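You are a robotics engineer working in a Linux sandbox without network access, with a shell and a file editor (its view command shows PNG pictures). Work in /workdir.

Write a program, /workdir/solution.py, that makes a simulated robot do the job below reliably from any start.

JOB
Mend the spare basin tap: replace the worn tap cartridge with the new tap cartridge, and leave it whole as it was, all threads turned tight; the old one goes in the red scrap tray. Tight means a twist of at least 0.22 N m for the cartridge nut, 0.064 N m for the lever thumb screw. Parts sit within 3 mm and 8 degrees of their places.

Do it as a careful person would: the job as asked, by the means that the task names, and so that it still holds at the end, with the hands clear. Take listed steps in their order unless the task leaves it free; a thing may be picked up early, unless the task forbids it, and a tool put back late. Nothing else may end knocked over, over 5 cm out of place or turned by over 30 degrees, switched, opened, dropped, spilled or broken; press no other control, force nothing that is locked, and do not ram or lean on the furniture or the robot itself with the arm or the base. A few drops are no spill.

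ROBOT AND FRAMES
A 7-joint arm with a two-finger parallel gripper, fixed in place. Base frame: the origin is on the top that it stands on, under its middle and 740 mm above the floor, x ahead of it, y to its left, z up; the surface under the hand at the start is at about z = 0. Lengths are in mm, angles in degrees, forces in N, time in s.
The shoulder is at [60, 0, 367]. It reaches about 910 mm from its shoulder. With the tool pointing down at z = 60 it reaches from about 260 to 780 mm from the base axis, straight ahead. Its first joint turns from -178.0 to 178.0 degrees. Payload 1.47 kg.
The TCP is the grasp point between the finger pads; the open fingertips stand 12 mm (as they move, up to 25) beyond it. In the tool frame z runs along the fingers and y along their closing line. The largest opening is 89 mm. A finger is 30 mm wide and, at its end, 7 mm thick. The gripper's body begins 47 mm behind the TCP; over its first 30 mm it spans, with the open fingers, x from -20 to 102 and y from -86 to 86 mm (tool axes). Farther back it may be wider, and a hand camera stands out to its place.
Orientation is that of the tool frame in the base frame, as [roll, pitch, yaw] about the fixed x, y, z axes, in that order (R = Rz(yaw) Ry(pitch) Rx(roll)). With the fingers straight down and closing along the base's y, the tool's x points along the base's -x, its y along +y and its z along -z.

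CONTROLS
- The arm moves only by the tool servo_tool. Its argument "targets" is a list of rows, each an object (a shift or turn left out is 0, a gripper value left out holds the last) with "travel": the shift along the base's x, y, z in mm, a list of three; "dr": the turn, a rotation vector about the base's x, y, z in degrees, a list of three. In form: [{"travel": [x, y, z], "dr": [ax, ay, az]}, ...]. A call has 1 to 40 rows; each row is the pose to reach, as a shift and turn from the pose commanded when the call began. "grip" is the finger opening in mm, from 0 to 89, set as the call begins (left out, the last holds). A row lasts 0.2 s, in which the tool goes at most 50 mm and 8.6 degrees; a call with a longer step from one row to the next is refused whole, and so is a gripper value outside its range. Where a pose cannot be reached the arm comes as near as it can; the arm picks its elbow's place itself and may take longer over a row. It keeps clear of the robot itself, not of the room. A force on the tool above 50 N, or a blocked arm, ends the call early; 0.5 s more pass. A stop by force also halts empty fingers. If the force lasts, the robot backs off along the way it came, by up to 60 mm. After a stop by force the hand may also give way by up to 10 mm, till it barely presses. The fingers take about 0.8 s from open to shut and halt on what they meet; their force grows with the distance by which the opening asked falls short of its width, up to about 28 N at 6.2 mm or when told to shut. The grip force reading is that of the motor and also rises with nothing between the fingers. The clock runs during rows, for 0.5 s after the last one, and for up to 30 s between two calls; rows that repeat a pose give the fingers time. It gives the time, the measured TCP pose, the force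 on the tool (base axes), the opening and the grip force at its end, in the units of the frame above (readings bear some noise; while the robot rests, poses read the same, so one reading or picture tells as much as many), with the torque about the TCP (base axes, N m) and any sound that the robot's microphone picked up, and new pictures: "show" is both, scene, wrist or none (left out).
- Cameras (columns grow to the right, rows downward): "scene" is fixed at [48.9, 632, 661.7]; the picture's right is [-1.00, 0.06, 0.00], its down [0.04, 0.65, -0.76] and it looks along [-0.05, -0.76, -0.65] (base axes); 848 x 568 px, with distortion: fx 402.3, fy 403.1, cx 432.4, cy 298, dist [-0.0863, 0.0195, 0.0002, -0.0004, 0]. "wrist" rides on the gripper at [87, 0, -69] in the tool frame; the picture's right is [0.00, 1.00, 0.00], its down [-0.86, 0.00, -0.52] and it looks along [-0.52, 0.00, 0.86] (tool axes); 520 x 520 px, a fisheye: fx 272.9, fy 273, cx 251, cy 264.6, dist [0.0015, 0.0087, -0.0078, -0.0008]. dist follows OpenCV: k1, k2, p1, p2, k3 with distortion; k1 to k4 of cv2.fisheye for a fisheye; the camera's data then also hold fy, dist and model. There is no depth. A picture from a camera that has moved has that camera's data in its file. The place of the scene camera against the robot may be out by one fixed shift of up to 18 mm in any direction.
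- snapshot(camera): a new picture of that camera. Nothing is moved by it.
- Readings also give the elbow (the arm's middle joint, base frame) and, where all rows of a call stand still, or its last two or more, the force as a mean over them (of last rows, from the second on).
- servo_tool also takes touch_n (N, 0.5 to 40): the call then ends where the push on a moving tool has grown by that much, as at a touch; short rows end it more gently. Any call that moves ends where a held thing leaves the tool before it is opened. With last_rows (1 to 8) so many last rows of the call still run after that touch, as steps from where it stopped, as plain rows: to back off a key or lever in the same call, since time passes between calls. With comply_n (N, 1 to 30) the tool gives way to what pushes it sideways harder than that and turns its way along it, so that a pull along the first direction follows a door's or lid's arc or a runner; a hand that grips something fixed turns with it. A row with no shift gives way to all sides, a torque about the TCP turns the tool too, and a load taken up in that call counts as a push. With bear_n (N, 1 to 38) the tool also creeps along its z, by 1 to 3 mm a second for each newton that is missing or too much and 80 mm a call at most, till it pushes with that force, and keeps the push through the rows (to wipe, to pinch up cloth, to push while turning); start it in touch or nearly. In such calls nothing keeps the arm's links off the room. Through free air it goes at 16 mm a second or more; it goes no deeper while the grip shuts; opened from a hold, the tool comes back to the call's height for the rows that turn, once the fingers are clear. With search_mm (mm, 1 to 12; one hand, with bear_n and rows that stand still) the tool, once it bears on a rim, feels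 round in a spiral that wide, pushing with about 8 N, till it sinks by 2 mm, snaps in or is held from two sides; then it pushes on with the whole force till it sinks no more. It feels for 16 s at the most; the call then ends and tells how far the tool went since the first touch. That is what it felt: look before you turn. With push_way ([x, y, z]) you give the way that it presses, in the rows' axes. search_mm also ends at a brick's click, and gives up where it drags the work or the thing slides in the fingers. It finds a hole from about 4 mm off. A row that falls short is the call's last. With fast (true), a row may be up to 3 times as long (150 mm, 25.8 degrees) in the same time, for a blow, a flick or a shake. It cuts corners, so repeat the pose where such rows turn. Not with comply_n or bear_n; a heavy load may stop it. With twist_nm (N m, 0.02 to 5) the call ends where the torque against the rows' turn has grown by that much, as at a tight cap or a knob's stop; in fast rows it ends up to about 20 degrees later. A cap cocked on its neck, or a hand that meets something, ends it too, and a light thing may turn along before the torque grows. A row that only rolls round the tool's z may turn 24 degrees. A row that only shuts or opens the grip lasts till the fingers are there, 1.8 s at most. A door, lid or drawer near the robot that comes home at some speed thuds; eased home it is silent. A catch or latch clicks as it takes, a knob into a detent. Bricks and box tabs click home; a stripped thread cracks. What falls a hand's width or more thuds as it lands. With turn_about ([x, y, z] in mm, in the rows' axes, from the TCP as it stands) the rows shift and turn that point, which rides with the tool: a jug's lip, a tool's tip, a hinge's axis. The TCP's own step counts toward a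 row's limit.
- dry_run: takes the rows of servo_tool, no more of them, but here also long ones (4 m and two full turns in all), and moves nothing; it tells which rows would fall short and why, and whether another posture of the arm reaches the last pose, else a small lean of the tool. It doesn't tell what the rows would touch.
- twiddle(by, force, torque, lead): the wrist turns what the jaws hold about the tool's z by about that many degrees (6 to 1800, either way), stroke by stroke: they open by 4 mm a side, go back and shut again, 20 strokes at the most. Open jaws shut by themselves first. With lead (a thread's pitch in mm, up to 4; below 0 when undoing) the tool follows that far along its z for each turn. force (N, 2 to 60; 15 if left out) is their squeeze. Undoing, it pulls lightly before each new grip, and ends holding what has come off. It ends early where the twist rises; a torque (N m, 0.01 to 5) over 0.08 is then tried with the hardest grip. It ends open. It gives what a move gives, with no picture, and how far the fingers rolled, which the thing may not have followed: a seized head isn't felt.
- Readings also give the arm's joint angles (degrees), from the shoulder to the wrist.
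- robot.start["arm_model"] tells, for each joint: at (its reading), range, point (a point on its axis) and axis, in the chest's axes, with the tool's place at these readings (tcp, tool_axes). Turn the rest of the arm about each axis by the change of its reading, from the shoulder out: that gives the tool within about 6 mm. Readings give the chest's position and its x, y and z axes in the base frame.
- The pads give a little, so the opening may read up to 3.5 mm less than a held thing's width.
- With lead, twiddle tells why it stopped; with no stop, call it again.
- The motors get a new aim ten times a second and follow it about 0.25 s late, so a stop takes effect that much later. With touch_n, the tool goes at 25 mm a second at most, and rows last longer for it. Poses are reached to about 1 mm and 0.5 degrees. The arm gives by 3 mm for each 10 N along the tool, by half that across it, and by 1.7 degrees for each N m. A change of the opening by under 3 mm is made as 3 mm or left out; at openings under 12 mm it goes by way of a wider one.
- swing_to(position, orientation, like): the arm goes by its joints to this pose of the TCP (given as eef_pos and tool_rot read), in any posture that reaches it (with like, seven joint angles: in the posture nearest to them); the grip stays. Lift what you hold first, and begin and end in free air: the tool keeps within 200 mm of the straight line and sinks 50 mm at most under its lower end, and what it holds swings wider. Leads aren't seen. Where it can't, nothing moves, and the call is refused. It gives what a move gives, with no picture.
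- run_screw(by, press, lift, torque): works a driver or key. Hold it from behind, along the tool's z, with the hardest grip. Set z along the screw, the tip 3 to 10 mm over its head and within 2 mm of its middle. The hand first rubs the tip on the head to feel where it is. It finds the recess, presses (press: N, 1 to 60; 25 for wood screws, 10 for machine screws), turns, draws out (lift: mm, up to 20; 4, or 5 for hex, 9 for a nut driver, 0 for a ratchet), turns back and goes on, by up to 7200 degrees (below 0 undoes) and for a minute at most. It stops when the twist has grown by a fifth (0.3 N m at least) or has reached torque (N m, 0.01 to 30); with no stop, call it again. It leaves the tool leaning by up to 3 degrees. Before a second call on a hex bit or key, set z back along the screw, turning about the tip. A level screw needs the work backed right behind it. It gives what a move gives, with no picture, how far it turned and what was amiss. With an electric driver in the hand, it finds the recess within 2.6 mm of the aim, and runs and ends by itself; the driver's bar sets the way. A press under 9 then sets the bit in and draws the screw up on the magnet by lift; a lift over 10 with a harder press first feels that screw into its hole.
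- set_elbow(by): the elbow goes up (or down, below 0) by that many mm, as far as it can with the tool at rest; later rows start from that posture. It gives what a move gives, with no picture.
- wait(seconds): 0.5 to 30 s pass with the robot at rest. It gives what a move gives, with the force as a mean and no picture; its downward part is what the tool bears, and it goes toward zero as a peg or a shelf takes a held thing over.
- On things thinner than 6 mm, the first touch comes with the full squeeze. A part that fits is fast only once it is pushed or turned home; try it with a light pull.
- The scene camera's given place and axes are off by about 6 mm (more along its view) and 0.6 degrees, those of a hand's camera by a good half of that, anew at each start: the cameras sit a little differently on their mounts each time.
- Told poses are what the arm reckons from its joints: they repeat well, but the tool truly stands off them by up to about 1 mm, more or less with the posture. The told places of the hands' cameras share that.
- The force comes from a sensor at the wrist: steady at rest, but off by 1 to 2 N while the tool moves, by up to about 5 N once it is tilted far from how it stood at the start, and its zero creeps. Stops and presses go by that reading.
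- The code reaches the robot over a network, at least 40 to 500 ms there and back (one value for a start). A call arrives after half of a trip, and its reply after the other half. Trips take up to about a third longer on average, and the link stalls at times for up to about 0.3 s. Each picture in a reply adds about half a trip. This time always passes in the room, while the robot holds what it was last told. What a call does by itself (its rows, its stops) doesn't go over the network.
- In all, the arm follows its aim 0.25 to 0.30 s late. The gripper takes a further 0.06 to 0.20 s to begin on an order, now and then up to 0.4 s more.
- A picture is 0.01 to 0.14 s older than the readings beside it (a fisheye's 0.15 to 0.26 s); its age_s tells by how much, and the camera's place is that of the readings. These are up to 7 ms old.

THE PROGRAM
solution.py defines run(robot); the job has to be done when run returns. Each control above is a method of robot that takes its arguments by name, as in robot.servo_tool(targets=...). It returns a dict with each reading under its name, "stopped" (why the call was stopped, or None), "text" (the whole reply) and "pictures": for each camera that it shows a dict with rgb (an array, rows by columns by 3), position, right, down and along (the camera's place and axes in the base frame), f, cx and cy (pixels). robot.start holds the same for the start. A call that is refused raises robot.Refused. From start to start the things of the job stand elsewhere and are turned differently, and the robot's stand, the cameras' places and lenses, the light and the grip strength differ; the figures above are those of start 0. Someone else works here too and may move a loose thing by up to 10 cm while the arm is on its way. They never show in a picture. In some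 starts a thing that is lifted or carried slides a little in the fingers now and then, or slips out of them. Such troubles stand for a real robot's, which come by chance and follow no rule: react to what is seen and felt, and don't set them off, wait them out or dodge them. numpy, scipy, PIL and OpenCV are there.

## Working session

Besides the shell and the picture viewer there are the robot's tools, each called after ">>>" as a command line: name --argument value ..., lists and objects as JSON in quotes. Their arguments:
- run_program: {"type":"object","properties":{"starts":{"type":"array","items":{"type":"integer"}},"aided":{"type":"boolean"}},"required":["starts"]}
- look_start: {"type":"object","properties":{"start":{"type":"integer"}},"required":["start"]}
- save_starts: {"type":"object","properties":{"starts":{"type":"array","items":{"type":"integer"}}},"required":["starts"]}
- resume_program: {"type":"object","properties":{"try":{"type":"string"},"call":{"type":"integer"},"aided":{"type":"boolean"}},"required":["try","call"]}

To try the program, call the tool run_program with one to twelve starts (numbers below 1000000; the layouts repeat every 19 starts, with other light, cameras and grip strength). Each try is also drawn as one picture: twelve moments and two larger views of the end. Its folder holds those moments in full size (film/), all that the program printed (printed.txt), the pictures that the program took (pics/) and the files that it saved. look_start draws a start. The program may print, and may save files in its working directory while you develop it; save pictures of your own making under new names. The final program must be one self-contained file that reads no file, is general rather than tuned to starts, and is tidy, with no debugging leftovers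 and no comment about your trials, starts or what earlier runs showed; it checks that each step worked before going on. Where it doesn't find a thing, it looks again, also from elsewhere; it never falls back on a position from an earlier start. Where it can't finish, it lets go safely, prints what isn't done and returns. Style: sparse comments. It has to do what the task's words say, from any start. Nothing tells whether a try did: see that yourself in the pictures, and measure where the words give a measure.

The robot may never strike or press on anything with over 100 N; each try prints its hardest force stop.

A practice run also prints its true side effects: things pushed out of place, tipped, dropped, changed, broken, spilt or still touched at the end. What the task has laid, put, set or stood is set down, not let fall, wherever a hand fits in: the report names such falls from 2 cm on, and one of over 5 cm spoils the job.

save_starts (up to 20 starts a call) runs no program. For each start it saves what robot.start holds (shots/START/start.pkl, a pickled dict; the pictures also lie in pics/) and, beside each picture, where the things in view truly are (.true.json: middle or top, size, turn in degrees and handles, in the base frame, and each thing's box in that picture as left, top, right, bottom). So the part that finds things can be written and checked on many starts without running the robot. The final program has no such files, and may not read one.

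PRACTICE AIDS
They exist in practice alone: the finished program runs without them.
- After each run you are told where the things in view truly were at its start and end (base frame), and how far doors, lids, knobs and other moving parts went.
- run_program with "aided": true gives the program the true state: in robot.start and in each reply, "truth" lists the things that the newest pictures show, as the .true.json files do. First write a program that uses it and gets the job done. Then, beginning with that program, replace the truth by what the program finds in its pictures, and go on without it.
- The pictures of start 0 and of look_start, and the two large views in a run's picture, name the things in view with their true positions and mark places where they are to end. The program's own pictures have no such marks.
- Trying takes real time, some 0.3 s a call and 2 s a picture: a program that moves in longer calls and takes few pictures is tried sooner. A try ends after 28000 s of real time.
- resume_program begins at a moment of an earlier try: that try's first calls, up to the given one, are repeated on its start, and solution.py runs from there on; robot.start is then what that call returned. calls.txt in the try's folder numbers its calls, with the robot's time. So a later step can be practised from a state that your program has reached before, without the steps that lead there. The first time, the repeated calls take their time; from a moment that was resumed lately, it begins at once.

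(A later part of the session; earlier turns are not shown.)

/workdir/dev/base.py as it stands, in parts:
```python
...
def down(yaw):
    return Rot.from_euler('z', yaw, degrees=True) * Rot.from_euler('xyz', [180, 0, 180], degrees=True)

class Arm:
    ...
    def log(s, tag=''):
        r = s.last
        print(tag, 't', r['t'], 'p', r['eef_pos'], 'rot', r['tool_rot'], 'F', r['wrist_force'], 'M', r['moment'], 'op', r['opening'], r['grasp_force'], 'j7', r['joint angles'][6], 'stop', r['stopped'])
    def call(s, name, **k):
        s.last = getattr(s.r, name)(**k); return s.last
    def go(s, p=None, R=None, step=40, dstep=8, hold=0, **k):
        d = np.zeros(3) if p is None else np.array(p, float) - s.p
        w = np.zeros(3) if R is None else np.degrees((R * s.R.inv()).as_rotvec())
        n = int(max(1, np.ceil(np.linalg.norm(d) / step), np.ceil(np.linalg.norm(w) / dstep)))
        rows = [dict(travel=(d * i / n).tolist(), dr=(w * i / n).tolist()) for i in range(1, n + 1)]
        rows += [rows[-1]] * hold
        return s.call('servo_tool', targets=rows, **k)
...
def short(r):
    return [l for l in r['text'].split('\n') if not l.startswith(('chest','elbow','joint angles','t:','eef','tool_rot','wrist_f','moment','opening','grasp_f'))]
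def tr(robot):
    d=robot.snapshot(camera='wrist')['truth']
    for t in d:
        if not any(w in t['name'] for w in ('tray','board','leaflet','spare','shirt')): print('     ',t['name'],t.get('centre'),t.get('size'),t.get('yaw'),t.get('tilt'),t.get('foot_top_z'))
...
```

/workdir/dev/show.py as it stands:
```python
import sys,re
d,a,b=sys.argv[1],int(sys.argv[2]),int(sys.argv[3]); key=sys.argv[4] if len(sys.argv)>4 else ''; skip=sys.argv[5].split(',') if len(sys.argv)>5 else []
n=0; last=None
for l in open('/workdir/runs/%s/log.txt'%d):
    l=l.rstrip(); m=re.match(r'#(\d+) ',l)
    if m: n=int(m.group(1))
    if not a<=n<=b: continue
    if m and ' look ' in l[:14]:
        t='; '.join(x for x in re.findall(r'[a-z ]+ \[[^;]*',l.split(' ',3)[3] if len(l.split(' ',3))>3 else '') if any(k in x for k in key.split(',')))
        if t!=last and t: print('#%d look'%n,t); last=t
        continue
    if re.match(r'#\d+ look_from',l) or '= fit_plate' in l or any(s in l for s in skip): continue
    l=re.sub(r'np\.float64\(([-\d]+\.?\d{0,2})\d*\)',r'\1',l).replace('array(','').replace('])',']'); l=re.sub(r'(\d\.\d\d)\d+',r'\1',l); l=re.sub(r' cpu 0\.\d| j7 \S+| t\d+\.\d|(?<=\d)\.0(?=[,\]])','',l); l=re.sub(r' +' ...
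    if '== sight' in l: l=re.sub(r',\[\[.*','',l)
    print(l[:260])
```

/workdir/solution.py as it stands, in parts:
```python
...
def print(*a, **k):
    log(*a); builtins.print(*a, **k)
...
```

```bash
cd /workdir; python3 dev/show.py 017_start50 564 620 "nut,tap" | sed 's/_call<//' | cut -c1-200
```

```text
#564 release<unscrew {'grip': 59} p[532,483.5,148.2] r[179.8,-0.3,-178.1] F[0.7,0.7,0.5] M[-0.1,0.08,0] op58.8/0.0
TROUBLE remove ['cartridge nut',4] it does not come off its thread call 564
#565 withdraw p[531.9,483.7,249.7] r[179.7,-0.3,-178.1] F[0.8,0.5,0.2] M[-0.06,0.09,0.01] op58.8/0.1
#566 travel<over_tap p[532.5,483.6,219.8] r[179.8,0,116] F[0.8,0.3,0.2] M[-0.04,0.1,0] op58.8/0.1
#567 look  c nut [535,482,129] y-145 t0;  spare basin tap [514,514,66] y-148 t0
 == over_tap [] ([534.66,481.9 ,0. ],122.38)
#568 feel_top<recover p[535,483.9,219.5] r[179.8,0,116.1] F[1.2,0.5,0.2] M[-0.07,0.16,0.01] op58.8/0.1
#569 feel_top<recover {'grip': 20} p[534.5,483.5,206.8] r[179.8,0,116] F[0.7,0.8,0.4] M[-0.12,0.09,0.02] op19.7/0.1
#570 touch<feel_top {'touch_n': 2.5} p[534.8,483.9,166.9] r[179.9,0,116] F[0.9,0.4,1.4] M[-0.07,0.15,0.01] op19.9/0.2 stopped in row 22: touch
 == feel_top ['cartridge nut'] 4.80
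#571 recover<remove p[535.2,483.5,176.5] r[179.8,0,116] F[0.2,0.3,0.7] M[-0.03,0.02,0.01] op19.7/0.0
#572 look_from<inspect p[534.8,483.3,218.8] r[179.9,0,116.1] F[0.6,0.4,-0.3] M[-0.07,0.07,0.01] op19.7/0.1
#573 look_from<inspect p[534.8,482,220.3] r[179.8,0,-39.4] F[0.7,0.8,0.3] M[-0.11,0.08,0] op19.7/0.1
#574 look_from<inspect p[535.3,481.5,219.4] r[179.8,0,-78] F[1.3,0.8,0.6] M[-0.11,0.17,0.01] op19.7/0.0
#576 look_from<inspect p[534.9,481.3,219.6] r[179.7,-0.2,41.9] F[0.8,0.5,0.5] M[-0.08,0.09,0] op19.7/0.0
#578 look_from<inspect p[535.1,481.3,219.6] r[179.9,-0.1,162.1] F[1,0.6,0.4] M[-0.09,0.12,0.01] op19.7/0.0
 = fit_pose (22.9,'[533.63 483.9 115.47] tilt 3 axis -71 x 6.5')
 = quality 0.25
 == inspect ['cartridge nut'] (0.25,'[533.86 483.25 114.34] tilt 0 axis 0 x -71.1') cpu 1.3
#580 travel<over_tap {'grip': 59} p[534.8,481.1,219.5] r[179.8,-0.2,122.2] F[0.9,0.7,0.5] M[-0.11,0.1,0] op58.8/0.0
 == over_tap [] ([534.84,481.87,0. ],122.34)
#582 lower_and_clasp<take_off p[534.4,481.7,190.3] r[179.9,-0.2,122.3] F[1.3,1,0] M[-0.13,0.17,0.01] op58.8/0.0
#583 touch<lower_and_clasp {'touch_n': 4} p[535.1,481.9,145.2] r[179.8,-0.2,122.3] F[0.9,0.7,1] M[-0.09,0.1,0] op58.8/0.0
#584 clasp<lower_and_clasp {'grip': 0} p[534.8,481.8,145.2] r[179.9,-0.2,122.3] F[1.1,0.9,1.1] M[-0.11,0.13,0.01] op41.3/27.9
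#585 release<take_off {'grip': 59} p[534.8,481.7,145.2] r[179.9,-0.2,122.3] F[0.9,0.7,0.9] M[-0.09,0.1,0] op58.8/0.0
#586 unscrew<take_off {'fast': True} p[534.7,482.1,145.2] r[-180,0,-31.9] F[0.5,0.4,0.6] M[-0.05,0.05,0.01] op58.8/0.1
#587 unscrew<take_off {'fast': True} p[535.1,481.4,145.4] r[-180,0.1,-98.5] F[0.8,0.4,0.4] M[-0.06,0.09,0.01] op58.8/0.0
#588 clasp<unscrew {'grip': 0} p[534.6,481.6,145.5] r[179.8,-0.1,-98] F[-2.4,-1.9,1.8] M[-0.09,0.04,0.03] op42.5/27.6
#589 unscrew<take_off {'fast': True} p[535.2,482.4,146.1] r[179.7,-0.4,41.3] F[2.4,3.4,0.9] M[-0.13,0.08,-0.36] op41.5/27.5
#590 unscrew<take_off {'fast': True} p[535.4,481.3,146.9] r[179.7,0.1,-178.1] F[0.8,0.6,0.6] M[-0.1,0.12,0.03] op41.5/27.7
#591 unscrew<take_off {'touch_n': 3} p[535.4,481.3,146.9] r[179.7,0.1,-178.1] F[0.9,0.5,0.3] M[-0.08,0.13,0.05] op41.5/28.0 stopped in row 3: touch
#592 unscrew<take_off {'grip': 55} p[534.9,482.2,146.7] r[-180,-0.3,-178.1] F[1.2,1.1,0.1] M[-0.16,0.15,0.01] op54.7/0.1
#593 unscrew<take_off {'fast': True} p[534.8,481.7,147] r[-179.8,-0.2,42] F[0.7,0.6,0.2] M[-0.1,0.08,0.02] op54.7/0.1
#594 unscrew<take_off {'fast': True} p[534.9,481.7,147] r[-179.9,-0.1,-98] F[0.8,0.2,0.4] M[-0.03,0.09,0] op54.7/0.1
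#595 clasp<unscrew {'grip': 0} p[534.8,481.9,147] r[-180,-0.1,-97.9] F[0.7,0.3,0.6] M[-0.05,0.08,0] op42.5/27.2
#596 unscrew<take_off {'fast': True} p[534.7,481.4,147.1] r[-179.9,-0.1,41.4] F[0.1,-1.8,0.9] M[-0.22,0.01,-0.4] op41.5/27.7
#597 unscrew<take_off {'fast': True} p[534.3,482.4,147.6] r[-179.9,-0.2,-177.7] F[-1.1,-1.4,0.9] M[-0.08,0.08,-0.03] op41.5/28.2
#598 unscrew<take_off {'touch_n': 3} p[534.3,482.4,147.6] r[-179.9,-0.2,-177.8] F[0.2,-0.2,0.8] M[-0.1,0.11,0.05] op41.5/28.3 stopped in row 3: touch
#599 unscrew<take_off {'grip': 55} p[535.3,481.8,148.2] r[-179.9,-0.2,-177.8] F[1,1.2,0.4] M[-0.17,0.13,0.01] op54.7/0.1
#600 unscrew<take_off {'fast': True} p[535.2,482,147.4] r[-179.8,0.1,41.9] F[1.1,1,0.7] M[-0.14,0.13,0.01] op54.7/0.0
#601 unscrew<take_off {'fast': True} p[534.4,481.9,146.4] r[179.9,0,-98.2] F[1,0.8,0.2] M[-0.1,0.13,0.01] op54.7/0.0
#602 clasp<unscrew {'grip': 0} p[534.9,481.8,147.1] r[180,0.1,-98.1] F[1,0.5,0.2] M[-0.07,0.11,0.01] op42.5/27.7
#603 unscrew<take_off {'fast': True} p[534.7,482.2,147.3] r[-179.9,-0.1,41.1] F[1.4,2,0.6] M[-0.14,0.08,-0.41] op41.5/26.9
#604 unscrew<take_off {'fast': True} p[534.4,482,147.9] r[-179.9,-0.1,-178.2] F[-0.9,-0.1,1] M[-0.18,0.13,-0.11] op42.0/25.9
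#605 unscrew<take_off {'touch_n': 3} p[534.3,482,147.9] r[-179.9,0,-178.1] F[0.8,1.3,0.8] M[-0.14,0.18,-0.01] op41.5/26.3 stopped in row 2: touch
#606 unscrew<take_off {'grip': 55} p[535,481.4,147.9] r[-179.9,0,-178.1] F[1.3,0.5,0.8] M[-0.07,0.16,0.01] op55.2/0.0
#607 unscrew<take_off {'fast': True} p[535.5,481.8,147.9] r[-179.9,0.1,41.7] F[0.8,0.4,0.3] M[-0.05,0.09,0.03] op55.2/0.1
#608 unscrew<take_off {'fast': True} p[536.1,481.3,146.8] r[179.8,0,-98] F[1.2,0.8,0.2] M[-0.1,0.14,0.01] op55.2/0.0
#609 clasp<unscrew {'grip': 0} p[535.2,482.1,147.4] r[179.8,0.1,-98] F[0.7,0.4,0.8] M[-0.06,0.11,0] op42.5/27.2
#610 unscrew<take_off {'fast': True} p[535.3,482.2,147.2] r[179.8,0,41.6] F[-0.2,1.2,0.9] M[-0.22,-0.11,-0.49] op41.5/27.8
#611 unscrew<take_off {'fast': True} p[535.3,481.5,148.4] r[180,0.1,-178.1] F[1.5,1.2,0.4] M[-0.11,0.12,-0.17] op42.0/27.9
#612 unscrew<take_off {'touch_n': 3} p[535.3,481.5,148.4] r[180,0.1,-178.1] F[0.9,0.7,0.4] M[-0.09,0.1,-0.08] op42.0/28.3 stopped in row 3: touch
#613 unscrew<take_off {'grip': 55} p[535.4,481.5,148.4] r[180,0.1,-178.1] F[1.1,0.9,0.5] M[-0.12,0.14,0.01] op55.2/0.1
#614 unscrew<take_off {'fast': True} p[534.9,481.9,148.2] r[180,0.1,42] F[0.9,0.7,0.9] M[-0.09,0.1,0] op55.2/0.0
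#615 unscrew<take_off {'fast': True} p[535.5,481.5,146.8] r[179.9,0,-98.2] F[1,0.8,0.4] M[-0.12,0.1,0.01] op55.2/0.1
#616 clasp<unscrew {'grip': 0} p[535.3,481.9,147.2] r[179.9,0.1,-98] F[1,0.2,0.4] M[-0.04,0.14,0.01] op42.5/27.0
#617 unscrew<take_off {'fast': True} p[535.3,481.5,147.1] r[179.8,0,41.5] F[0.5,-0.7,0.9] M[-0.14,0.16,-0.45] op41.3/25.9
#618 unscrew<take_off {'fast': True} p[535.8,481.2,147.3] r[-179.8,0,-178.1] F[2.3,-0.7,0.2] M[-0.16,0.07,-0.08] op42.0/27.0
#619 unscrew<take_off {'touch_n': 3} p[535.9,481.9,147.8] r[-179.9,0,-177.9] F[1.2,-0.2,0.4] M[-0.12,0.1,0.01] op42.0/27.2 stopped in row 3: touch
#620 unscrew<take_off {'grip': 55} p[533.7,482.1,147.5] r[-179.9,0,-177.9] F[0.9,0.9,0.7] M[-0.13,0.11,0.01] op55.2/0.0
```

```bash
cd /workdir; python3 dev/show.py 017_start50 620 660 "nut,tap" | sed 's/_call<//' | cut -c1-200 | head -42; grep -n "TROUBLE\|DROP" runs/017_start59/log.txt runs/017_start61/log.txt
```

```text
#620 unscrew<take_off {'grip': 55} p[533.7,482.1,147.5] r[-179.9,0,-177.9] F[0.9,0.9,0.7] M[-0.13,0.11,0.01] op55.2/0.0
#621 unscrew<take_off {'fast': True} p[533.8,481.8,147.7] r[179.7,0,41.9] F[1,0.4,0.2] M[-0.04,0.14,0.01] op55.2/0.1
#622 unscrew<take_off {'fast': True} p[534.4,482.1,146.9] r[179.7,0.3,-98.2] F[0.8,0.6,0.4] M[-0.09,0.09,0.01] op55.2/0.1
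#623 clasp<unscrew {'grip': 0} p[535.3,482.1,147.2] r[-180,0.1,-98.1] F[3.6,1.3,1.4] M[-0.11,0.06,0.01] op42.5/27.4
#624 unscrew<take_off {'fast': True} p[534.8,481.1,147.2] r[179.6,0,42.2] F[3,-1,1.1] M[-0.17,0,0.01] op42.5/27.5
#625 unscrew<take_off {'fast': True} p[535.9,481.3,148] r[179.8,0.2,-177.8] F[5.8,0,-0.3] M[-0.06,0.02,0.02] op42.5/27.7
#626 unscrew<take_off {'touch_n': 3} p[533.8,481.7,154.2] r[179.8,-0.3,-177.9] F[0.8,0.7,-0.5] M[-0.11,0.09,0] op42.5/27.5
#627 lift<take_off {'touch_n': 14} p[533.3,482,174.9] r[179.8,-0.3,-178] F[0.5,0.6,-0.3] M[-0.08,0.04,0.01] op42.5/27.6
#628 lift<take_off p[533.5,482,220.3] r[179.8,-0.2,-178] F[0.8,0.6,-0.3] M[-0.08,0.1,0.01] op42.5/28.5
 == free_places ['cartridge nut'] [([408.,428.,41.],302.34),([398.,428.,41.],272.34)]
#629 travel<park p[407.4,427.9,219.5] r[179.7,0.1,122.5] F[0.8,0.5,-0.3] M[-0.07,0.1,0.01] op42.5/27.8
#630 put_down<park p[406.4,427.9,101] r[179.7,0.1,122.6] F[0.8,0.8,-0.2] M[-0.12,0.1,0] op42.5/27.8
#631 touch<put_down {'touch_n': 3} p[407.2,427.9,56.4] r[179.7,0.1,122.5] F[0.7,0.6,-0.1] M[-0.09,0.09,0.01] op42.5/27.5
#632 touch<put_down {'touch_n': 2} p[407.2,428.2,43.2] r[179.7,0.1,122.5] F[0.8,0.4,0.5] M[0.01,0.08,0.01] op42.5/27.0 stopped in row 8: touch
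#633 release<put_down {'grip': 60.5} p[407.4,428.2,43.2] r[-179.7,-0.3,122.5] F[0.7,0.6,0.6] M[-0.08,0.08,0.01] op60.5/0.0
#634 put_down<park p[407.5,428.4,98.1] r[-179.8,-0.3,122.5] F[0.8,0.6,0.6] M[-0.08,0.1,0] op60.5/0.0
 == put_down [] [407.2 428.2 12. ] tilt 0 axis 18 x 122.3
#635 look  c nut [407,429,25] y81 t0;  spare basin tap [513,512,66] y-143 t0
 = quality 0.42
 == sight ['cartridge nut'] ('[405.35 430. 12. ] tilt 0 axis 18 x 122.3'
 == recover ['cartridge nut'] None cpu 1.9
 == remove ['cartridge nut'] None cpu 1.9
#636 travel<over_tap p[407.2,427.9,219.7] r[-179.8,-0.3,122.5] F[0.8,0.4,0.9] M[-0.06,0.07,0] op60.5/0.0
#637 travel<over_tap {'grip': 28} p[534.7,481.7,220.3] r[-179.9,-0.3,122.5] F[0.5,0.3,0.5] M[-0.04,0.06,0.01] op27.6/0.0
 == over_tap [] ([536.55,480.56,0. ],126.63)
#639 lower_and_clasp<take_off p[534.9,481.8,208.2] r[-179.8,-0.3,122.5] F[0.9,0.4,1] M[-0.06,0.11,0.02] op27.6/0.1
#640 touch<lower_and_clasp {'touch_n': 4} p[534.7,481.8,163.7] r[-179.8,-0.3,122.5] F[0.6,0.6,0.5] M[-0.08,0.05,0.01] op27.6/0.0
#641 clasp<lower_and_clasp {'grip': 0} p[534.8,481.7,163.6] r[-179.8,-0.3,122.5] F[0.6,0.4,0.7] M[-0.07,0.06,0.01] op10.1/28.0
#642 lift<take_off {'touch_n': 14} p[535,481.8,183.8] r[-179.9,-0.3,122.5] F[0.4,0.3,0.2] M[-0.03,0.04,0] op10.1/28.2
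#643 lift<take_off p[534.4,481.7,219.8] r[-179.8,-0.3,122.5] F[0.4,0.7,0.3] M[-0.11,0.04,0.01] op10.1/27.8
#644 look_from<over_tray p[256.1,531.2,220] r[180,-0.1,126.4] F[0.5,0.4,-0.1] M[-0.05,0.05,0.01] op10.1/27.5
#646 look_from<over_tray p[250.2,534.3,219.8] r[180,-0.1,126.3] F[0.9,0.8,0.6] M[-0.11,0.11,0.01] op10.1/27.2
 == over_tray [] Slab(middle=[249.38,534.38,0. ],yaw=144.78,half=(55,45.0))
#648 travel<scrap p[248.5,534.1,219.7] r[180,-0.1,126.4] F[1.2,0.7,0.7] M[-0.11,0.16,0.01] op10.1/28.0
#649 put_down<scrap p[249,534.2,144.6] r[180,-0.1,126.4] F[0.6,0.6,0.6] M[-0.09,0.05,0.01] op10.1/27.7
#650 touch<put_down {'touch_n': 3} p[248.7,534.3,100.7] r[-179.9,0,126.4] F[0.6,0.2,0.2] M[-0.03,0.07,0.01] op10.1/27.8
#651 touch<put_down {'touch_n': 2} p[249.2,534.4,84.7] r[180,-0.1,126.4] F[0.9,0.6,1] M[-0.07,0.11,0.01] op10.1/27.7 stopped in row 9: touch
#652 release<put_down {'grip': 28.1} p[249.2,534.4,84.6] r[180,-0.1,126.4] F[0.7,0.7,0.5] M[-0.09,0.08,0.01] op28.1/0.0
#653 put_down<scrap p[249,534.1,139.7] r[180,-0.1,126.4] F[0.5,0.4,0.4] M[-0.07,0.05,0.01] op28.1/0.1
 == put_down [] [249.2 534.4 16. ] tilt 0 axis -27 x 126.6
#654 look_from<over_tray p[249.6,534.4,220.2] r[180,-0.1,126.3] F[0.5,0.2,0.6] M[-0.02,0.04,0.01] op28.1/0.0
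#655 look_from<over_tray p[249.3,534.7,220.1] r[-180,-0.1,126.9] F[0.9,0.6,0.6] M[-0.09,0.1,0.01] op28.1/0.1
runs/017_start59/log.txt:103:DROP lever call 82
runs/017_start59/log.txt:106:TROUBLE remove ['lever', 0] it slipped out of the fingers call 84
runs/017_start59/log.txt:161:DROP dome call 121
runs/017_start59/log.txt:164:TROUBLE remove ['dome', 0] it slipped out of the fingers call 123
runs/017_start59/log.txt:374:DROP cartridge nut call 274
runs/017_start59/log.txt:377:TROUBLE remove ['cartridge nut', 0] it slipped out of the fingers call 276
runs/017_start59/log.txt:470:TROUBLE remove ['cartridge nut', 1] it does not come off its thread call 360
runs/017_start59/log.txt:526:DROP cartridge nut call 406
runs/017_start59/log.txt:529:TROUBLE remove ['cartridge nut', 2] it slipped out of the fingers call 408
runs/017_start61/log.txt:99:DROP lever call 77
runs/017_start61/log.txt:102:TROUBLE remove ['lever', 0] it slipped out of the fingers call 79
runs/017_start61/log.txt:152:DROP dome call 109
runs/017_start61/log.txt:155:TROUBLE remove ['dome', 0] it slipped out of the fingers call 111
runs/017_start61/log.txt:246:DROP cartridge nut call 184
runs/017_start61/log.txt:249:TROUBLE remove ['cartridge nut', 0] it slipped out of the fingers call 186
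runs/017_start61/log.txt:377:DROP cartridge nut call 276
runs/017_start61/log.txt:380:TROUBLE fit ['cartridge nut', 0] it slipped out of the fingers call 278
runs/017_start61/log.txt:475:TROUBLE fit ['cartridge nut', 1] it does not come off its thread call 364
```

```bash
cd /workdir; python3 dev/show.py 017_start59 270 410 "nut" "release<,look_from" | sed 's/_call<//' | grep -v "op5[45]" | cut -c1-170; 
```

```text
#270 unscrew<take_off {'fast': True} p[568,116.9,144.5] r[-179.8,0.3,11.1] F[-3.9,-0.3,1.9] M[0.01,0.06,-0.04] op42.0/28.1
#271 unscrew<take_off {'fast': True} p[569.4,117,145.2] r[-179.9,-0.1,151] F[-0.4,-1,-0.1] M[0.07,-0.08,-0.01] op42.0/27.9
#272 unscrew<take_off {'touch_n': 3} p[570,117.7,152] r[-179.9,0,151] F[-0.6,-0.6,-0.8] M[0.1,-0.09,-0.01] op42.0/27.7
#273 lift<take_off {'touch_n': 14} p[569.5,117.6,172.7] r[-179.9,0,151] F[-0.5,-0.6,-1.3] M[0.1,-0.07,-0.01] op42.0/27.3
#274 lift<take_off p[569.6,116.9,211.6] r[-179.9,-0.1,151] F[-0.5,-0.6,-1.1] M[0.1,-0.07,0] op42.0/27.5
DROP cartridge nut call 274
#275 lift<take_off {'grip': 49.0} p[569.3,117.4,219.2] r[-179.9,0,151] F[-0.5,-0.5,-0.2] M[0.08,-0.07,-0.02] op49.2/0.0
#276 lift<take_off {'grip': 0} p[569.3,117.4,219.1] r[-179.9,0,151] F[-0.5,-0.5,-0.2] M[0.08,-0.07,-0.01] op0.0/20.8
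TROUBLE remove ['cartridge nut',0] it slipped out of the fingers call 276
#277 withdraw p[569.2,117,249.5] r[-179.9,0,151] F[-0.7,-0.8,-0.3] M[0.12,-0.1,-0.01] op0.0/21.8
#278 travel<over_tap p[568.8,117,219.5] r[-179.8,0.1,44.9] F[-0.5,-0.7,0] M[0.11,-0.07,-0.01] op0.0/20.8
#279 look  c nut [569,117,129] y177 t0
 == over_tap [] ([569.48,116.99,0. ],45.02)
#280 feel_top<recover p[570.3,117,219.3] r[-179.8,0.1,45] F[-0.2,-0.6,-0.3] M[0.09,-0.01,0] op0.0/21.6
#281 feel_top<recover {'grip': 20} p[569.6,117.1,206.6] r[-179.8,0.1,45] F[-0.3,-0.7,-0.2] M[0.11,-0.04,-0.01] op20.0/0.1
#282 touch<feel_top {'touch_n': 2.5} p[569.7,117.5,166.8] r[-179.8,0.1,45] F[-0.7,-0.7,0.5] M[0.08,-0.06,-0.01] op20.0/0.1 stopped in row 22: touch
 == feel_top ['cartridge nut'] 5.20
#283 recover<remove p[569.3,117.3,176.7] r[-179.9,0.1,45] F[-0.3,-0.8,-0.4] M[0.12,-0.04,0] op20.0/0.1
 = fit_pose (21.4,'[567.01 116.18 113.3 ] tilt 1 axis 52 x -5.4')
 = quality 0.23
 == inspect ['cartridge nut'] (0.23,'[567.13 116.34 112.97] tilt 0 axis 0 x 52.4') cpu 1.1
#291 travel<over_tap {'grip': 59} p[570,116.2,219.7] r[179.9,0.1,45.1] F[0,-0.5,0] M[0.07,0,-0.01] op58.8/0.0
 == over_tap [] ([569.38,116.89,0. ],45.02)
#293 lower_and_clasp<take_off p[569.9,116.6,190] r[179.9,0.1,45.2] F[-0.6,-0.3,-0.6] M[0.05,-0.08,-0.01] op58.8/0.1
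#294 touch<lower_and_clasp {'touch_n': 4} p[569.3,116.6,145.4] r[179.9,0.1,45.1] F[0.1,-0.6,-0.1] M[0.1,0.02,0] op58.8/0.0
#295 clasp<lower_and_clasp {'grip': 0} p[568.7,117.3,145.3] r[-180,0.1,45.3] F[-2.3,1.2,0.5] M[0.06,-0.04,-0.02] op42.5/27.7
#297 unscrew<take_off {'fast': True} p[569.6,115.8,145.6] r[179.8,0.2,-106.9] F[-0.3,-0.5,-0.4] M[0.08,-0.05,0] op58.5/0.0
#298 unscrew<take_off {'fast': True} p[569.1,116.4,145.5] r[179.8,0.2,-128.5] F[-0.5,-0.7,-0.4] M[0.12,-0.09,-0.02] op58.5/0.0
#299 clasp<unscrew {'grip': 0} p[568.9,116.9,145.3] r[179.7,0.1,-128.4] F[-2.5,0.8,0.3] M[0.07,-0.07,-0.01] op41.5/27.5
#300 unscrew<take_off {'fast': True} p[569.6,117.2,145.6] r[179.8,-0.3,11.4] F[1,2,-0.4] M[0,-0.06,-0.32] op42.5/28.1
#301 unscrew<take_off {'fast': True} p[570.1,115.1,147.1] r[179.9,-0.2,151] F[-0.2,-2.7,0.3] M[-0.06,0.04,-0.38] op41.2/24.9
#302 unscrew<take_off {'touch_n': 3} p[570.1,115.1,147.1] r[179.9,-0.2,151] F[1.5,-2.6,-0.1] M[0.06,-0.01,-0.27] op41.2/24.5 stopped in row 2: touch
#306 clasp<unscrew {'grip': 0} p[569.5,117.6,147] r[-179.8,0.1,-127.8] F[1.9,-2,-0.3] M[0.09,-0.01,0.02] op42.0/28.5
#307 unscrew<take_off {'fast': True} p[568.5,115.8,146.2] r[179.7,0.4,11.8] F[-1,-4.9,-0.4] M[-0.01,-0.04,-0.39] op42.5/27.4
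#308 unscrew<take_off {'fast': True} p[566.5,116.2,146.9] r[-179.6,-0.2,152] F[-5.7,-3.5,-0.2] M[-0.18,0.09,-0.35] op41.2/28.1
#309 unscrew<take_off {'touch_n': 3} p[566.6,116.3,146.9] r[-179.5,-0.2,152] F[-5.2,-4.1,1] M[0.06,-0.04,-0.22] op41.2/28.3 stopped in row 3: touch
#313 clasp<unscrew {'grip': 0} p[571.5,119,146.9] r[179.6,0.2,-128.2] F[-0.3,-0.6,0] M[0.1,-0.02,-0.01] op42.0/27.7
#314 unscrew<take_off {'fast': True} p[570.8,115.2,145.6] r[179.3,0.5,11.5] F[-2.2,-5.2,-0.4] M[0.02,0.03,-0.26] op42.0/27.0
#315 unscrew<take_off {'fast': True} p[568.8,114.5,145.8] r[-180,-0.1,151.8] F[-7.5,-6.8,0.1] M[-0.05,0.19,-0.23] op40.8/23.7
#316 unscrew<take_off {'touch_n': 3} p[568.8,114.4,145.8] r[-180,-0.1,151.8] F[-0.8,-0.9,-0.3] M[0.07,0.02,-0.08] op40.8/23.8 stopped in row 2: touch
#320 clasp<unscrew {'grip': 0} p[570.3,116.2,146.9] r[-179.8,0.2,-128.5] F[1.6,-2,-0.5] M[0.12,-0.02,0.03] op42.0/27.4
#321 unscrew<take_off {'fast': True} p[568.7,113.9,145.8] r[179.7,-0.1,11] F[-1,-5.5,0.1] M[-0.02,-0.02,-0.46] op42.0/27.4
#322 unscrew<take_off {'fast': True} p[567.1,115.2,147.1] r[-179.7,-0.2,151.7] F[-5.6,-6.1,-0.2] M[0.01,0.14,-0.18] op41.2/27.7
#323 unscrew<take_off {'touch_n': 3} p[567.1,115.1,147.1] r[-179.7,-0.2,151.8] F[-0.6,-2.4,-0.3] M[0.08,-0.02,-0.1] op41.2/27.5 stopped in row 3: touch
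#327 clasp<unscrew {'grip': 0} p[570.3,116.2,146.8] r[-179.9,0,-128.5] F[1.6,-2,-0.3] M[0.09,-0.05,0.02] op42.5/27.7
#328 unscrew<take_off {'fast': True} p[568.9,113.2,145.8] r[179.8,0.1,10.7] F[-2.7,-5.9,-0.1] M[0.1,0,-0.48] op42.0/27.4
#329 unscrew<take_off {'fast': True} p[567.3,114,146.5] r[-179.7,0,151.6] F[-4.6,-5.4,-0.1] M[-0.03,0.07,-0.06] op41.2/28.1
#330 unscrew<take_off {'touch_n': 3} p[567.2,114,146.5] r[-179.7,0,151.8] F[-0.6,-1.4,-0.1] M[0.1,-0.04,0.03] op41.2/28.3 stopped in row 3: touch
#334 clasp<unscrew {'grip': 0} p[571.3,115.8,147.3] r[-179.7,-0.1,-128.8] F[1.5,-2.9,0.7] M[0.15,-0.04,0.03] op42.5/27.6
#335 unscrew<take_off {'fast': True} p[568.6,112.3,145.3] r[179.7,0.6,10.5] F[-2.9,-6.6,-0.1] M[-0.15,-0.03,-0.46] op42.0/27.3
#336 unscrew<take_off {'fast': True} p[566.2,114,146.9] r[-179.3,-0.2,151.6] F[-9.5,-7.7,2.2] M[0.07,0.03,-0.06] op41.2/26.3
#337 unscrew<take_off {'touch_n': 3} p[566.2,114,146.9] r[-179.4,-0.1,151.9] F[-0.8,-1.8,-0.4] M[0.11,-0.06,0.03] op41.2/26.1 stopped in row 3: touch
#341 clasp<unscrew {'grip': 0} p[571.2,115,147.1] r[-179.6,0.1,-128.7] F[2.4,-3.1,0] M[-0.07,-0.17,-0.04] op42.5/27.6
#342 unscrew<take_off {'fast': True} p[568.5,111.9,145.9] r[179.7,0.3,10.6] F[-1.7,-6.3,-0.3] M[-0.09,-0.07,-0.5] op42.0/26.7
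#343 unscrew<take_off {'fast': True} p[566.3,113.8,146.4] r[-179.4,-0.4,151.6] F[-9.8,-7.2,2.5] M[0.1,0.02,-0.06] op41.2/26.0
#344 unscrew<take_off {'touch_n': 3} p[566.3,113.7,146.4] r[-179.5,-0.4,151.8] F[-0.4,-1.2,-0.3] M[0.11,-0.04,0.03] op41.2/26.5 stopped in row 2: touch
#348 clasp<unscrew {'grip': 0} p[571.5,115.1,147] r[-179.6,0.2,-128.8] F[2.4,-3,0] M[-0.06,-0.11,0.01] op42.5/27.4
#349 unscrew<take_off {'fast': True} p[568.7,111.3,145.5] r[179.7,0.4,10.1] F[-2.4,-7.1,-0.2] M[-0.11,-0.03,-0.52] op41.5/25.1
#350 unscrew<take_off {'fast': True} p[565.8,113,146.2] r[-179.4,-0.6,151.6] F[-11.4,-8.4,3.7] M[0.06,0.05,-0.07] op41.5/26.8
#351 unscrew<take_off {'touch_n': 3} p[565.7,113,146.2] r[-179.4,-0.6,151.8] F[-0.5,-1.4,-0.2] M[0.12,-0.02,0.02] op41.5/26.4 stopped in row 3: touch
#355 clasp<unscrew {'grip': 0} p[572.6,114.9,147.6] r[-179.7,0.1,-128.6] F[3.6,-2,-0.4] M[0.02,-0.23,-0.01] op42.5/28.0
#356 unscrew<take_off {'fast': True} p[569.1,110.7,145.6] r[179.7,0.3,10.7] F[-4,-8.3,1.4] M[0.04,0.1,-0.39] op41.5/27.2
#357 unscrew<take_off {'fast': True} p[566.8,112.5,145.7] r[-179.3,-0.5,151.3] F[-8.6,-9.3,1.3] M[0.02,0.02,-0.16] op41.5/25.3
#358 unscrew<take_off {'touch_n': 3} p[566.7,112.5,145.7] r[-179.4,-0.5,151.6] F[-0.8,-1.7,-0.2] M[0.11,-0.08,0.01] op41.5/25.1 stopped in row 2: touch
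TROUBLE remove ['cartridge nut',1] it does not come off its thread call 360
#361 withdraw p[569.3,117.2,249.7] r[-179.7,0.2,151.6] F[0,-0.8,-0.3] M[0.13,-0.01,-0.01] op59.2/0.0
#362 travel<over_tap p[569.7,116.7,219.5] r[-179.7,0.1,44.9] F[-0.3,-0.7,-0.2] M[0.11,-0.04,-0.01] op59.2/0.1
#363 look  c nut [570,110,129] y-173 t0
#364 travel<over_tap p[569.1,116.8,229.1] r[-179.7,0.1,45] F[0.3,-0.5,-0.6] M[0.08,0.04,-0.01] op59.2/0.1
#365 travel<over_tap p[569.7,110.2,229.5] r[-179.7,0.1,51.9] F[-0.1,-0.7,-0.5] M[0.12,-0.01,-0.01] op59.2/0.0
 == over_tap [] ([570.53,110.09,0. ],52.02)
#367 feel_top<recover p[569.9,110.2,229.6] r[-179.8,0.1,51.9] F[-0.1,-0.8,-0.2] M[0.13,-0.02,-0.01] op59.2/0.1
#368 feel_top<recover {'grip': 20} p[570.4,110.4,206.9] r[-179.8,0.1,51.9] F[-0.3,-0.7,-0.2] M[0.12,-0.05,0] op20.0/0.2
#369 touch<feel_top {'touch_n': 2.5} p[570.6,110.5,166.6] r[-179.8,0.1,51.9] F[-0.5,-0.9,0.6] M[0.13,0,0] op20.0/0.1 stopped in row 22: touch
 == feel_top ['cartridge nut'] 5.0
#370 recover<remove p[570.7,110.5,176.1] r[179.7,0.1,51.9] F[0,-0.4,-0.4] M[0.09,0,0] op20.0/0.0
 = fit_pose (20.3,'[568.22 109.03 113.11] tilt 2 axis 76 x -2.5')
 = quality 0.22
 == inspect ['cartridge nut'] (0.22,'[568.33 109.44 112.4 ] tilt 0 axis 0 x 75.8') cpu 1.1
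#379 travel<over_tap {'grip': 59} p[570.5,109.1,219.1] r[179.9,-0.1,52] F[-0.4,-0.9,-0.1] M[0.15,-0.06,0] op59.2/0.0
 == over_tap [] ([570.31,110.6 ,0. ],52.19)
#381 lower_and_clasp<take_off p[570.2,110.4,190.8] r[179.9,-0.1,52.2] F[-0.2,-0.7,-0.4] M[0.12,-0.02,0] op59.2/0.1
#382 touch<lower_and_clasp {'touch_n': 4} p[570.4,109.7,145.4] r[179.9,-0.1,52.1] F[-0.3,-1,-0.3] M[0.17,-0.04,0] op59.2/0.1
#383 clasp<lower_and_clasp {'grip': 0} p[569.9,110.2,145.5] r[-179.9,-0.1,52.2] F[-2.4,0.4,0.5] M[0.14,-0.05,-0.02] op42.5/27.2
#385 unscrew<take_off {'fast': True} p[569.9,109.6,145.7] r[179.8,0.1,-106.5] F[-0.1,-0.5,-0.2] M[0.09,0,0] op58.5/0.0
#386 unscrew<take_off {'fast': True} p[570.2,109.4,145.5] r[179.7,0,-129.3] F[0.3,-1.1,-0.2] M[0.16,0.05,0] op58.5/0.1
#387 clasp<unscrew {'grip': 0} p[569.9,110.1,145.4] r[179.7,0,-129.1] F[-0.3,-0.5,0] M[0.1,-0.04,-0.01] op42.5/27.7
#388 unscrew<take_off {'fast': True} p[570.1,109.9,146.1] r[179.9,0.1,10.6] F[-1,-2.1,0.4] M[0.19,0,-0.37] op41.5/26.9
#389 unscrew<take_off {'fast': True} p[569.9,109.6,146.3] r[180,-0.2,151.2] F[-2.7,-3.6,0.5] M[0.19,-0.03,-0.06] op42.0/26.0
#390 unscrew<take_off {'touch_n': 3} p[569.9,109.6,146.3] r[180,-0.2,151.2] F[-1,-2.2,-0.4] M[0.16,-0.02,-0.03] op42.0/26.0 stopped in row 3: touch
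#394 clasp<unscrew {'grip': 0} p[570.5,110.6,147] r[-179.9,0.1,-129.4] F[-1.5,-1,2.3] M[0.12,-0.04,0] op42.5/27.5
#395 unscrew<take_off {'fast': True} p[570.5,109.2,146.2] r[179.8,0.1,10.5] F[-0.3,-3.5,-0.1] M[0.14,-0.03,-0.33] op41.2/27.1
#396 unscrew<take_off {'fast': True} p[568.8,109.6,147.1] r[-179.8,0,150.9] F[-3.6,-4,-0.3] M[0,0.1,-0.16] op42.0/27.8
#397 unscrew<take_off {'touch_n': 3} p[569.1,109.9,147.5] r[-179.7,0,151.3] F[-3.1,-3.8,-0.1] M[0.12,0.07,-0.01] op42.0/28.5 stopped in row 3: touch
#401 clasp<unscrew {'grip': 0} p[571.9,111.7,145.9] r[179.5,0.3,-129.5] F[-0.5,-1,0] M[0.14,-0.07,-0.01] op42.0/27.1
#402 unscrew<take_off {'fast': True} p[569.2,109.2,145.9] r[179.4,0.8,10.5] F[-6.4,-5.2,2.4] M[0.08,0.06,-0.02] op41.2/25.6
#403 unscrew<take_off {'fast': True} p[571.3,108.8,146.3] r[-180,0,150.7] F[-2.2,-5.2,-0.2] M[0.11,-0.02,0.01] op41.2/25.2
#404 unscrew<take_off {'touch_n': 3} p[571.8,112.3,153.8] r[179.6,0.3,150.6] F[-0.1,-0.6,-1] M[0.1,-0.01,0] op41.2/25.7
#405 lift<take_off {'touch_n': 14} p[571.5,112.1,173.8] r[179.6,0.2,150.6] F[-0.3,-0.8,-0.8] M[0.13,-0.04,-0.01] op41.2/25.3
#406 lift<take_off p[571.6,111.5,189.3] r[179.6,0.3,150.6] F[-0.2,-0.9,-0.7] M[0.14,-0.02,-0.01] op41.2/25.6
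DROP cartridge nut call 406
#407 lift<take_off {'grip': 48.2} p[571.7,111.6,219] r[179.6,0.3,150.6] F[-0.2,-0.8,-0.4] M[0.13,-0.03,-0.01] op48.5/0.1
#408 lift<take_off {'grip': 0} p[571.7,111.7,219] r[179.6,0.3,150.6] F[-0.1,-0.8,-0.1] M[0.14,-0.01,0] op0.0/20.1
TROUBLE remove ['cartridge nut',2] it slipped out of the fingers call 408
#409 withdraw p[571.5,111.5,249.6] r[179.9,-0.3,150.6] F[-0.3,-0.8,-0.3] M[0.13,-0.03,0] op0.0/20.4
#410 travel<over_tap p[570.5,110.8,219.2] r[-179.9,0,51.9] F[-0.3,-0.8,0] M[0.14,-0.04,0] op0.0/20.1
```

```bash
cd /workdir; cat dev/e7.py; cat dev/base.py; head -5 runs/017_start50/calls.txt; sed -n 186,194p runs/017_start50/calls.txt | cut -c1-200; cp solution.py dev/old/sol_017.py
```

```text
def run(robot):
    a = Arm(robot)
    a.go(T+Z*195,down(-135),grip=18,hold=4)
    a.go(T+Z*150,step=2,touch_n=2); a.log('body top')
    a.go(T+Z*164,hold=1)
    a.go(grip=0,hold=6); a.log('grip'); a.snap('a')
    for k in range(12):
        a.go(a.p+Z*3,hold=1); a.log('up')
    a.go(T+Z*215,step=10,hold=2); a.snap('b')
    P=np.array([318,247,0.])
    a.go(P+Z*215); a.go(P+Z*100,hold=1)
    a.go(P+Z*60,step=2,touch_n=2); a.log('set')
    a.go(grip=30,hold=5); a.go(P+Z*130,step=10,hold=2); a.snap('c'); 
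    a.go(P+Z*200); a.go(T+Z*170,hold=2); a.snap('d')
    p,R=a.view(T+Z*119,-135,150,-20); a.go(p,R,hold=2); a.snap('e')
    a.go(T+Z*200,down(-135))
    ang=-159-90
    C=np.array([468,46,0.])-1.5*np.array([np.cos(np.radians(ang)),np.sin(np.radians(ang)),0])
    a.go(C+Z*200,down(ang+180)); a.go(C+Z*120,hold=2); a.snap('f')
    a.go(C+Z*81,step=10,hold=2); a.log('at new')
    a.go(grip=0,hold=6); a.log('grip'); a.snap('g')
    a.go(C+Z*215); a.go(T+Z*215,down(-135)); a.go(T+Z*195,hold=2); a.log('over'); a.snap('h'); tr(robot)
    for k in range(14):
        a.go(T+Z*(a.p[2]-3),touch_n=10,step=1); a.log('dn')
        if a.last['stopped']: break
    tr(robot)
import numpy as np, cv2, pickle
from scipy.spatial.transform import Rotation as Rot

def down(yaw):
    return Rot.from_euler('z', yaw, degrees=True) * Rot.from_euler('xyz', [180, 0, 180], degrees=True)

class Arm:
    def __init__(s, robot):
        s.r = robot; s.last = robot.start; s.n = 0
    @property
    def p(s): return np.array(s.last['eef_pos'], float)
    @property
    def R(s): return Rot.from_euler('xyz', s.last['tool_rot'], degrees=True)
    def log(s, tag=''):
        r = s.last
        print(tag, 't', r['t'], 'p', r['eef_pos'], 'rot', r['tool_rot'], 'F', r['wrist_force'], 'M', r['moment'], 'op', r['opening'], r['grasp_force'], 'j7', r['joint angles'][6], 'stop', r['stopped'])
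    def call(s, name, **k):
        s.last = getattr(s.r, name)(**k); return s.last
    def go(s, p=None, R=None, step=40, dstep=8, hold=0, **k):
        d = np.zeros(3) if p is None else np.array(p, float) - s.p
        w = np.zeros(3) if R is None else np.degrees((R * s.R.inv()).as_rotvec())
        n = int(max(1, np.ceil(np.linalg.norm(d) / step), np.ceil(np.linalg.norm(w) / dstep)))
        rows = [dict(travel=(d * i / n).tolist(), dr=(w * i / n).tolist()) for i in range(1, n + 1)]
        rows += [rows[-1]] * hold
        return s.call('servo_tool', targets=rows, **k)
    def snap(s, tag, cam='wrist'):
        r = s.r.snapshot(camera=cam)
        pic = r['pictures'][cam]
        pickle.dump(dict(pic=pic, p=s.p, rot=s.last['tool_rot'], truth=r.get('truth'), opening=s.last['opening']), open(f'{tag}.pkl', 'wb'))
        return pic
    def view(s, target, yaw, dist, pitch=0):
        R = Rot.from_euler('z', yaw, degrees=True) * Rot.from_euler('y', -pitch, degrees=True) * down(0)
        cam = np.array(target, float) - dist * R.apply([-0.517, 0, 0.856])
        return cam - R.apply([87, 0, -69]), R
def short(r):
    return [l for l in r['text'].split('\n') if not l.startswith(('chest','elbow','joint angles','t:','eef','tool_rot','wrist_f','moment','opening','grasp_f'))]
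def tr(robot):
    d=robot.snapshot(camera='wrist')['truth']
    for t in d:
        if not any(w in t['name'] for w in ('tray','board','leaflet','spare','shirt')): print('     ',t['name'],t.get('centre'),t.get('size'),t.get('yaw'),t.get('tilt'),t.get('foot_top_z'))
T = np.array([569,46,0.]); u=np.array([.707,-.707,0]); n=np.array([.707,.707,0]); Z=np.array([0,0,1.])
1 3.5 s servo_tool
2 3.5 s snapshot
3 8.6 s servo_tool
4 13.0 s servo_tool
5 13.1 s snapshot
186 324.5 s servo_tool
187 325.8 s servo_tool
188 327.1 s servo_tool
189 329.1 s servo_tool
190 330.9 s servo_tool
191 332.6 s servo_tool
192 335.0 s servo_tool
193 337.3 s servo_tool
194 338.5 s servo_tool
```

```bash
cd /workdir; cat > dev/e8.py <<'EOF'
def run(robot):
    a = Arm(robot); a.log('start'); tr(robot)
    P = a.p
    def pull(tag, n=10):
        p = a.p
        a.go(p + Z*9, step=1.5, touch_n=n); a.log(tag + ' pull'); tr(robot)
        if a.p[2] > p[2] + 1:
            a.go(p - Z*3, step=1.5, touch_n=2); a.log('   down'); tr(robot)
    def regrip(yaw=None):
        a.go(grip=56); 
        a.go(P, down(yaw) if yaw is not None else None, hold=1)
        a.go(grip=0, hold=1); a.log('regrip')
    pull('first')
    regrip()
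    pull('second')
    regrip()
    y = 82.8
    for k in range(12):
        y += 7
        a.go(a.p, down(y), hold=1); a.log('turn %d' % k)
    tr(robot)
    pull('after turn')
    regrip()
    pull('after turn and regrip')
    regrip(82.8)
    a.call('twiddle', by=-720, force=20, lead=-1.5); a.log('twiddle'); print(short(a.last)); tr(robot)
    pull('after twiddle')
EOF
cat dev/base.py dev/e8.py > solution.py
```

```text
(no output)
```

>>> resume_program --try "017_start50" --call 191 --aided true

```text
start 50: the program ran to its end; ended at 447 s after 48 calls; force stops 0; side effects: none; picture: runs/018_start50/film.png
truly, at the start (base frame, mm): new tap cartridge middle [353.0, 474.0, 45.0], turned -102.0 degrees; tap dome middle [520.0, 485.0, 127.0], turned 180.0 degrees; tap lever middle [520.0, 518.0, 162.0], turned 180.0 degrees; lever thumb screw middle [520.0, 485.0, 172.0], turned 180.0 degrees; red scrap tray inside top [249.0, 530.0, 16.0], turned 145.0 degrees; tap leaflet middle [494.0, 166.0, 133.0], turned 164.0 degrees
truly, at the end (base frame, mm): new tap cartridge middle [353.0, 474.0, 45.0], turned -102.0 degrees; cartridge nut middle [520.0, 485.0, 129.0], turned -133.0 degrees; tap dome middle [288.0, 429.0, 32.0], turned 180.0 degrees; tap lever middle [138.0, 510.0, 27.0], turned 180.0 degrees; lever thumb screw middle [388.0, 578.0, 22.0], turned 15.0 degrees; worn tap cartridge middle [520.0, 486.0, 128.0], turned -180.0 degrees; red scrap tray inside top [249.0, 530.0, 16.0], turned 145.0 degrees; spare basin tap middle [520.0, 523.0, 66.0], turned -180.0 degrees; tap repair board middle [520.0, 500.0, 6.0], turned -180.0 degrees; red scrap tray middle [249.0, 530.0, 23.0], turned 145.0 degrees; tap leaflet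 middle [494.0, 166.0, 133.0], turned 164.0 degrees
129.0] [41.0, 41.0, 25.0] -177.0 0 [116.0, 141.0]
      tap dome [288.0, 429.0, 32.0] [49.0, 48.0, 39.0] 180.0 0 [12.0, 51.0]
      tap lever [138.0, 510.0, 27.0] [42.0, 105.0, 30.0] 180.0 0 [12.0, 42.0]
      lever thumb screw [388.0, 578.0, 22.0] [22.0, 22.0, 20.0] 15.0 0 [12.0, 32.0]
      worn tap cartridge [520.0, 487.0, 128.0] [25.0, 28.0, 65.0] -180.0 0 [95.0, 160.0]
regrip t 379.6 p [520.2, 486.2, 145.8] rot [179.9, 0.0, -97.0] F [0.0, 0.0, 0.8] M [0.0, 0.04, 0.01] op 42.0 27.0 j7 127.8 stop None
twiddle t 442.4 p [519.3, 484.3, 148.5] rot [179.8, 0.2, -164.6] F [0.3, 0.4, 1.0] M [-0.04, 0.03, 0.02] op 63.6 0.1 j7 -136.5 stop None
['mean force: [0.19, 0.43, 1.18]', 'fingers rolled: -435.0', 'strokes: 8']
      new tap cartridge [353.0, 474.0, 45.0] [25.0, 28.0, 65.0] -102.0 0 [12.0, 77.0]
      cartridge nut [520.0, 485.0, 129.0] [41.0, 41.0, 25.0] -133.0 0 [116.0, 141.0]
      tap dome [288.0, 429.0, 32.0] [49.0, 48.0, 39.0] 180.0 0 [12.0, 51.0]
      tap lever [138.0, 510.0, 27.0] [42.0, 105.0, 30.0] 180.0 0 [12.0, 42.0]
      lever thumb screw [388.0, 578.0, 22.0] [22.0, 22.0, 20.0] 15.0 0 [12.0, 32.0]
      worn tap cartridge [520.0, 486.0, 128.0] [25.0, 28.0, 65.0] -180.0 0 [95.0, 160.0]
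after twiddle pull t 444.3 p [518.9, 484.7, 157.9] rot [179.8, 0.2, -164.6] F [0.0, 0.6, 0.6] M [-0.09, -0.01, 0.0] op 63.6 0.2 j7 -136.7 stop None
      new tap cartridge [353.0, 474.0, 45.0] [25.0, 28.0, 65.0] -102.0 0 [12.0, 77.0]
      cartridge nut [520.0, 485.0, 129.0] [41.0, 41.0, 25.0] -133.0 0 [116.0, 141.0]
      tap dome [288.0, 429.0, 32.0] [49.0, 48.0, 39.0] 180.0 0 [12.0, 51.0]
      tap lever [138.0, 510.0, 27.0] [42.0, 105.0, 30.0] 180.0 0 [12.0, 42.0]
      lever thumb screw [388.0, 578.0, 22.0] [22.0, 22.0, 20.0] 15.0 0 [12.0, 32.0]
      worn tap cartridge [520.0, 486.0, 128.0] [25.0, 28.0, 65.0] -180.0 0 [95.0, 160.0]
   down t 446.8 p [519.7, 484.1, 144.6] rot [179.8, 0.2, -164.6] F [0.1, 0.8, 0.7] M [-0.12, 0.0, 0.02] op 63.6 0.1 j7 -136.5 stop None
      new tap cartridge [353.0, 474.0, 45.0] [25.0, 28.0, 65.0] -102.0 0 [12.0, 77.0]
      cartridge nut [520.0, 485.0, 129.0] [41.0, 41.0, 25.0] -133.0 0 [116.0, 141.0]
      tap dome [288.0, 429.0, 32.0] [49.0, 48.0, 39.0] 180.0 0 [12.0, 51.0]
      tap lever [138.0, 510.0, 27.0] [42.0, 105.0, 30.0] 180.0 0 [12.0, 42.0]
      lever thumb screw [388.0, 578.0, 22.0] [22.0, 22.0, 20.0] 15.0 0 [12.0, 32.0]
      worn tap cartridge [520.0, 486.0, 128.0] [25.0, 28.0, 65.0] -180.0 0 [95.0, 160.0]
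```

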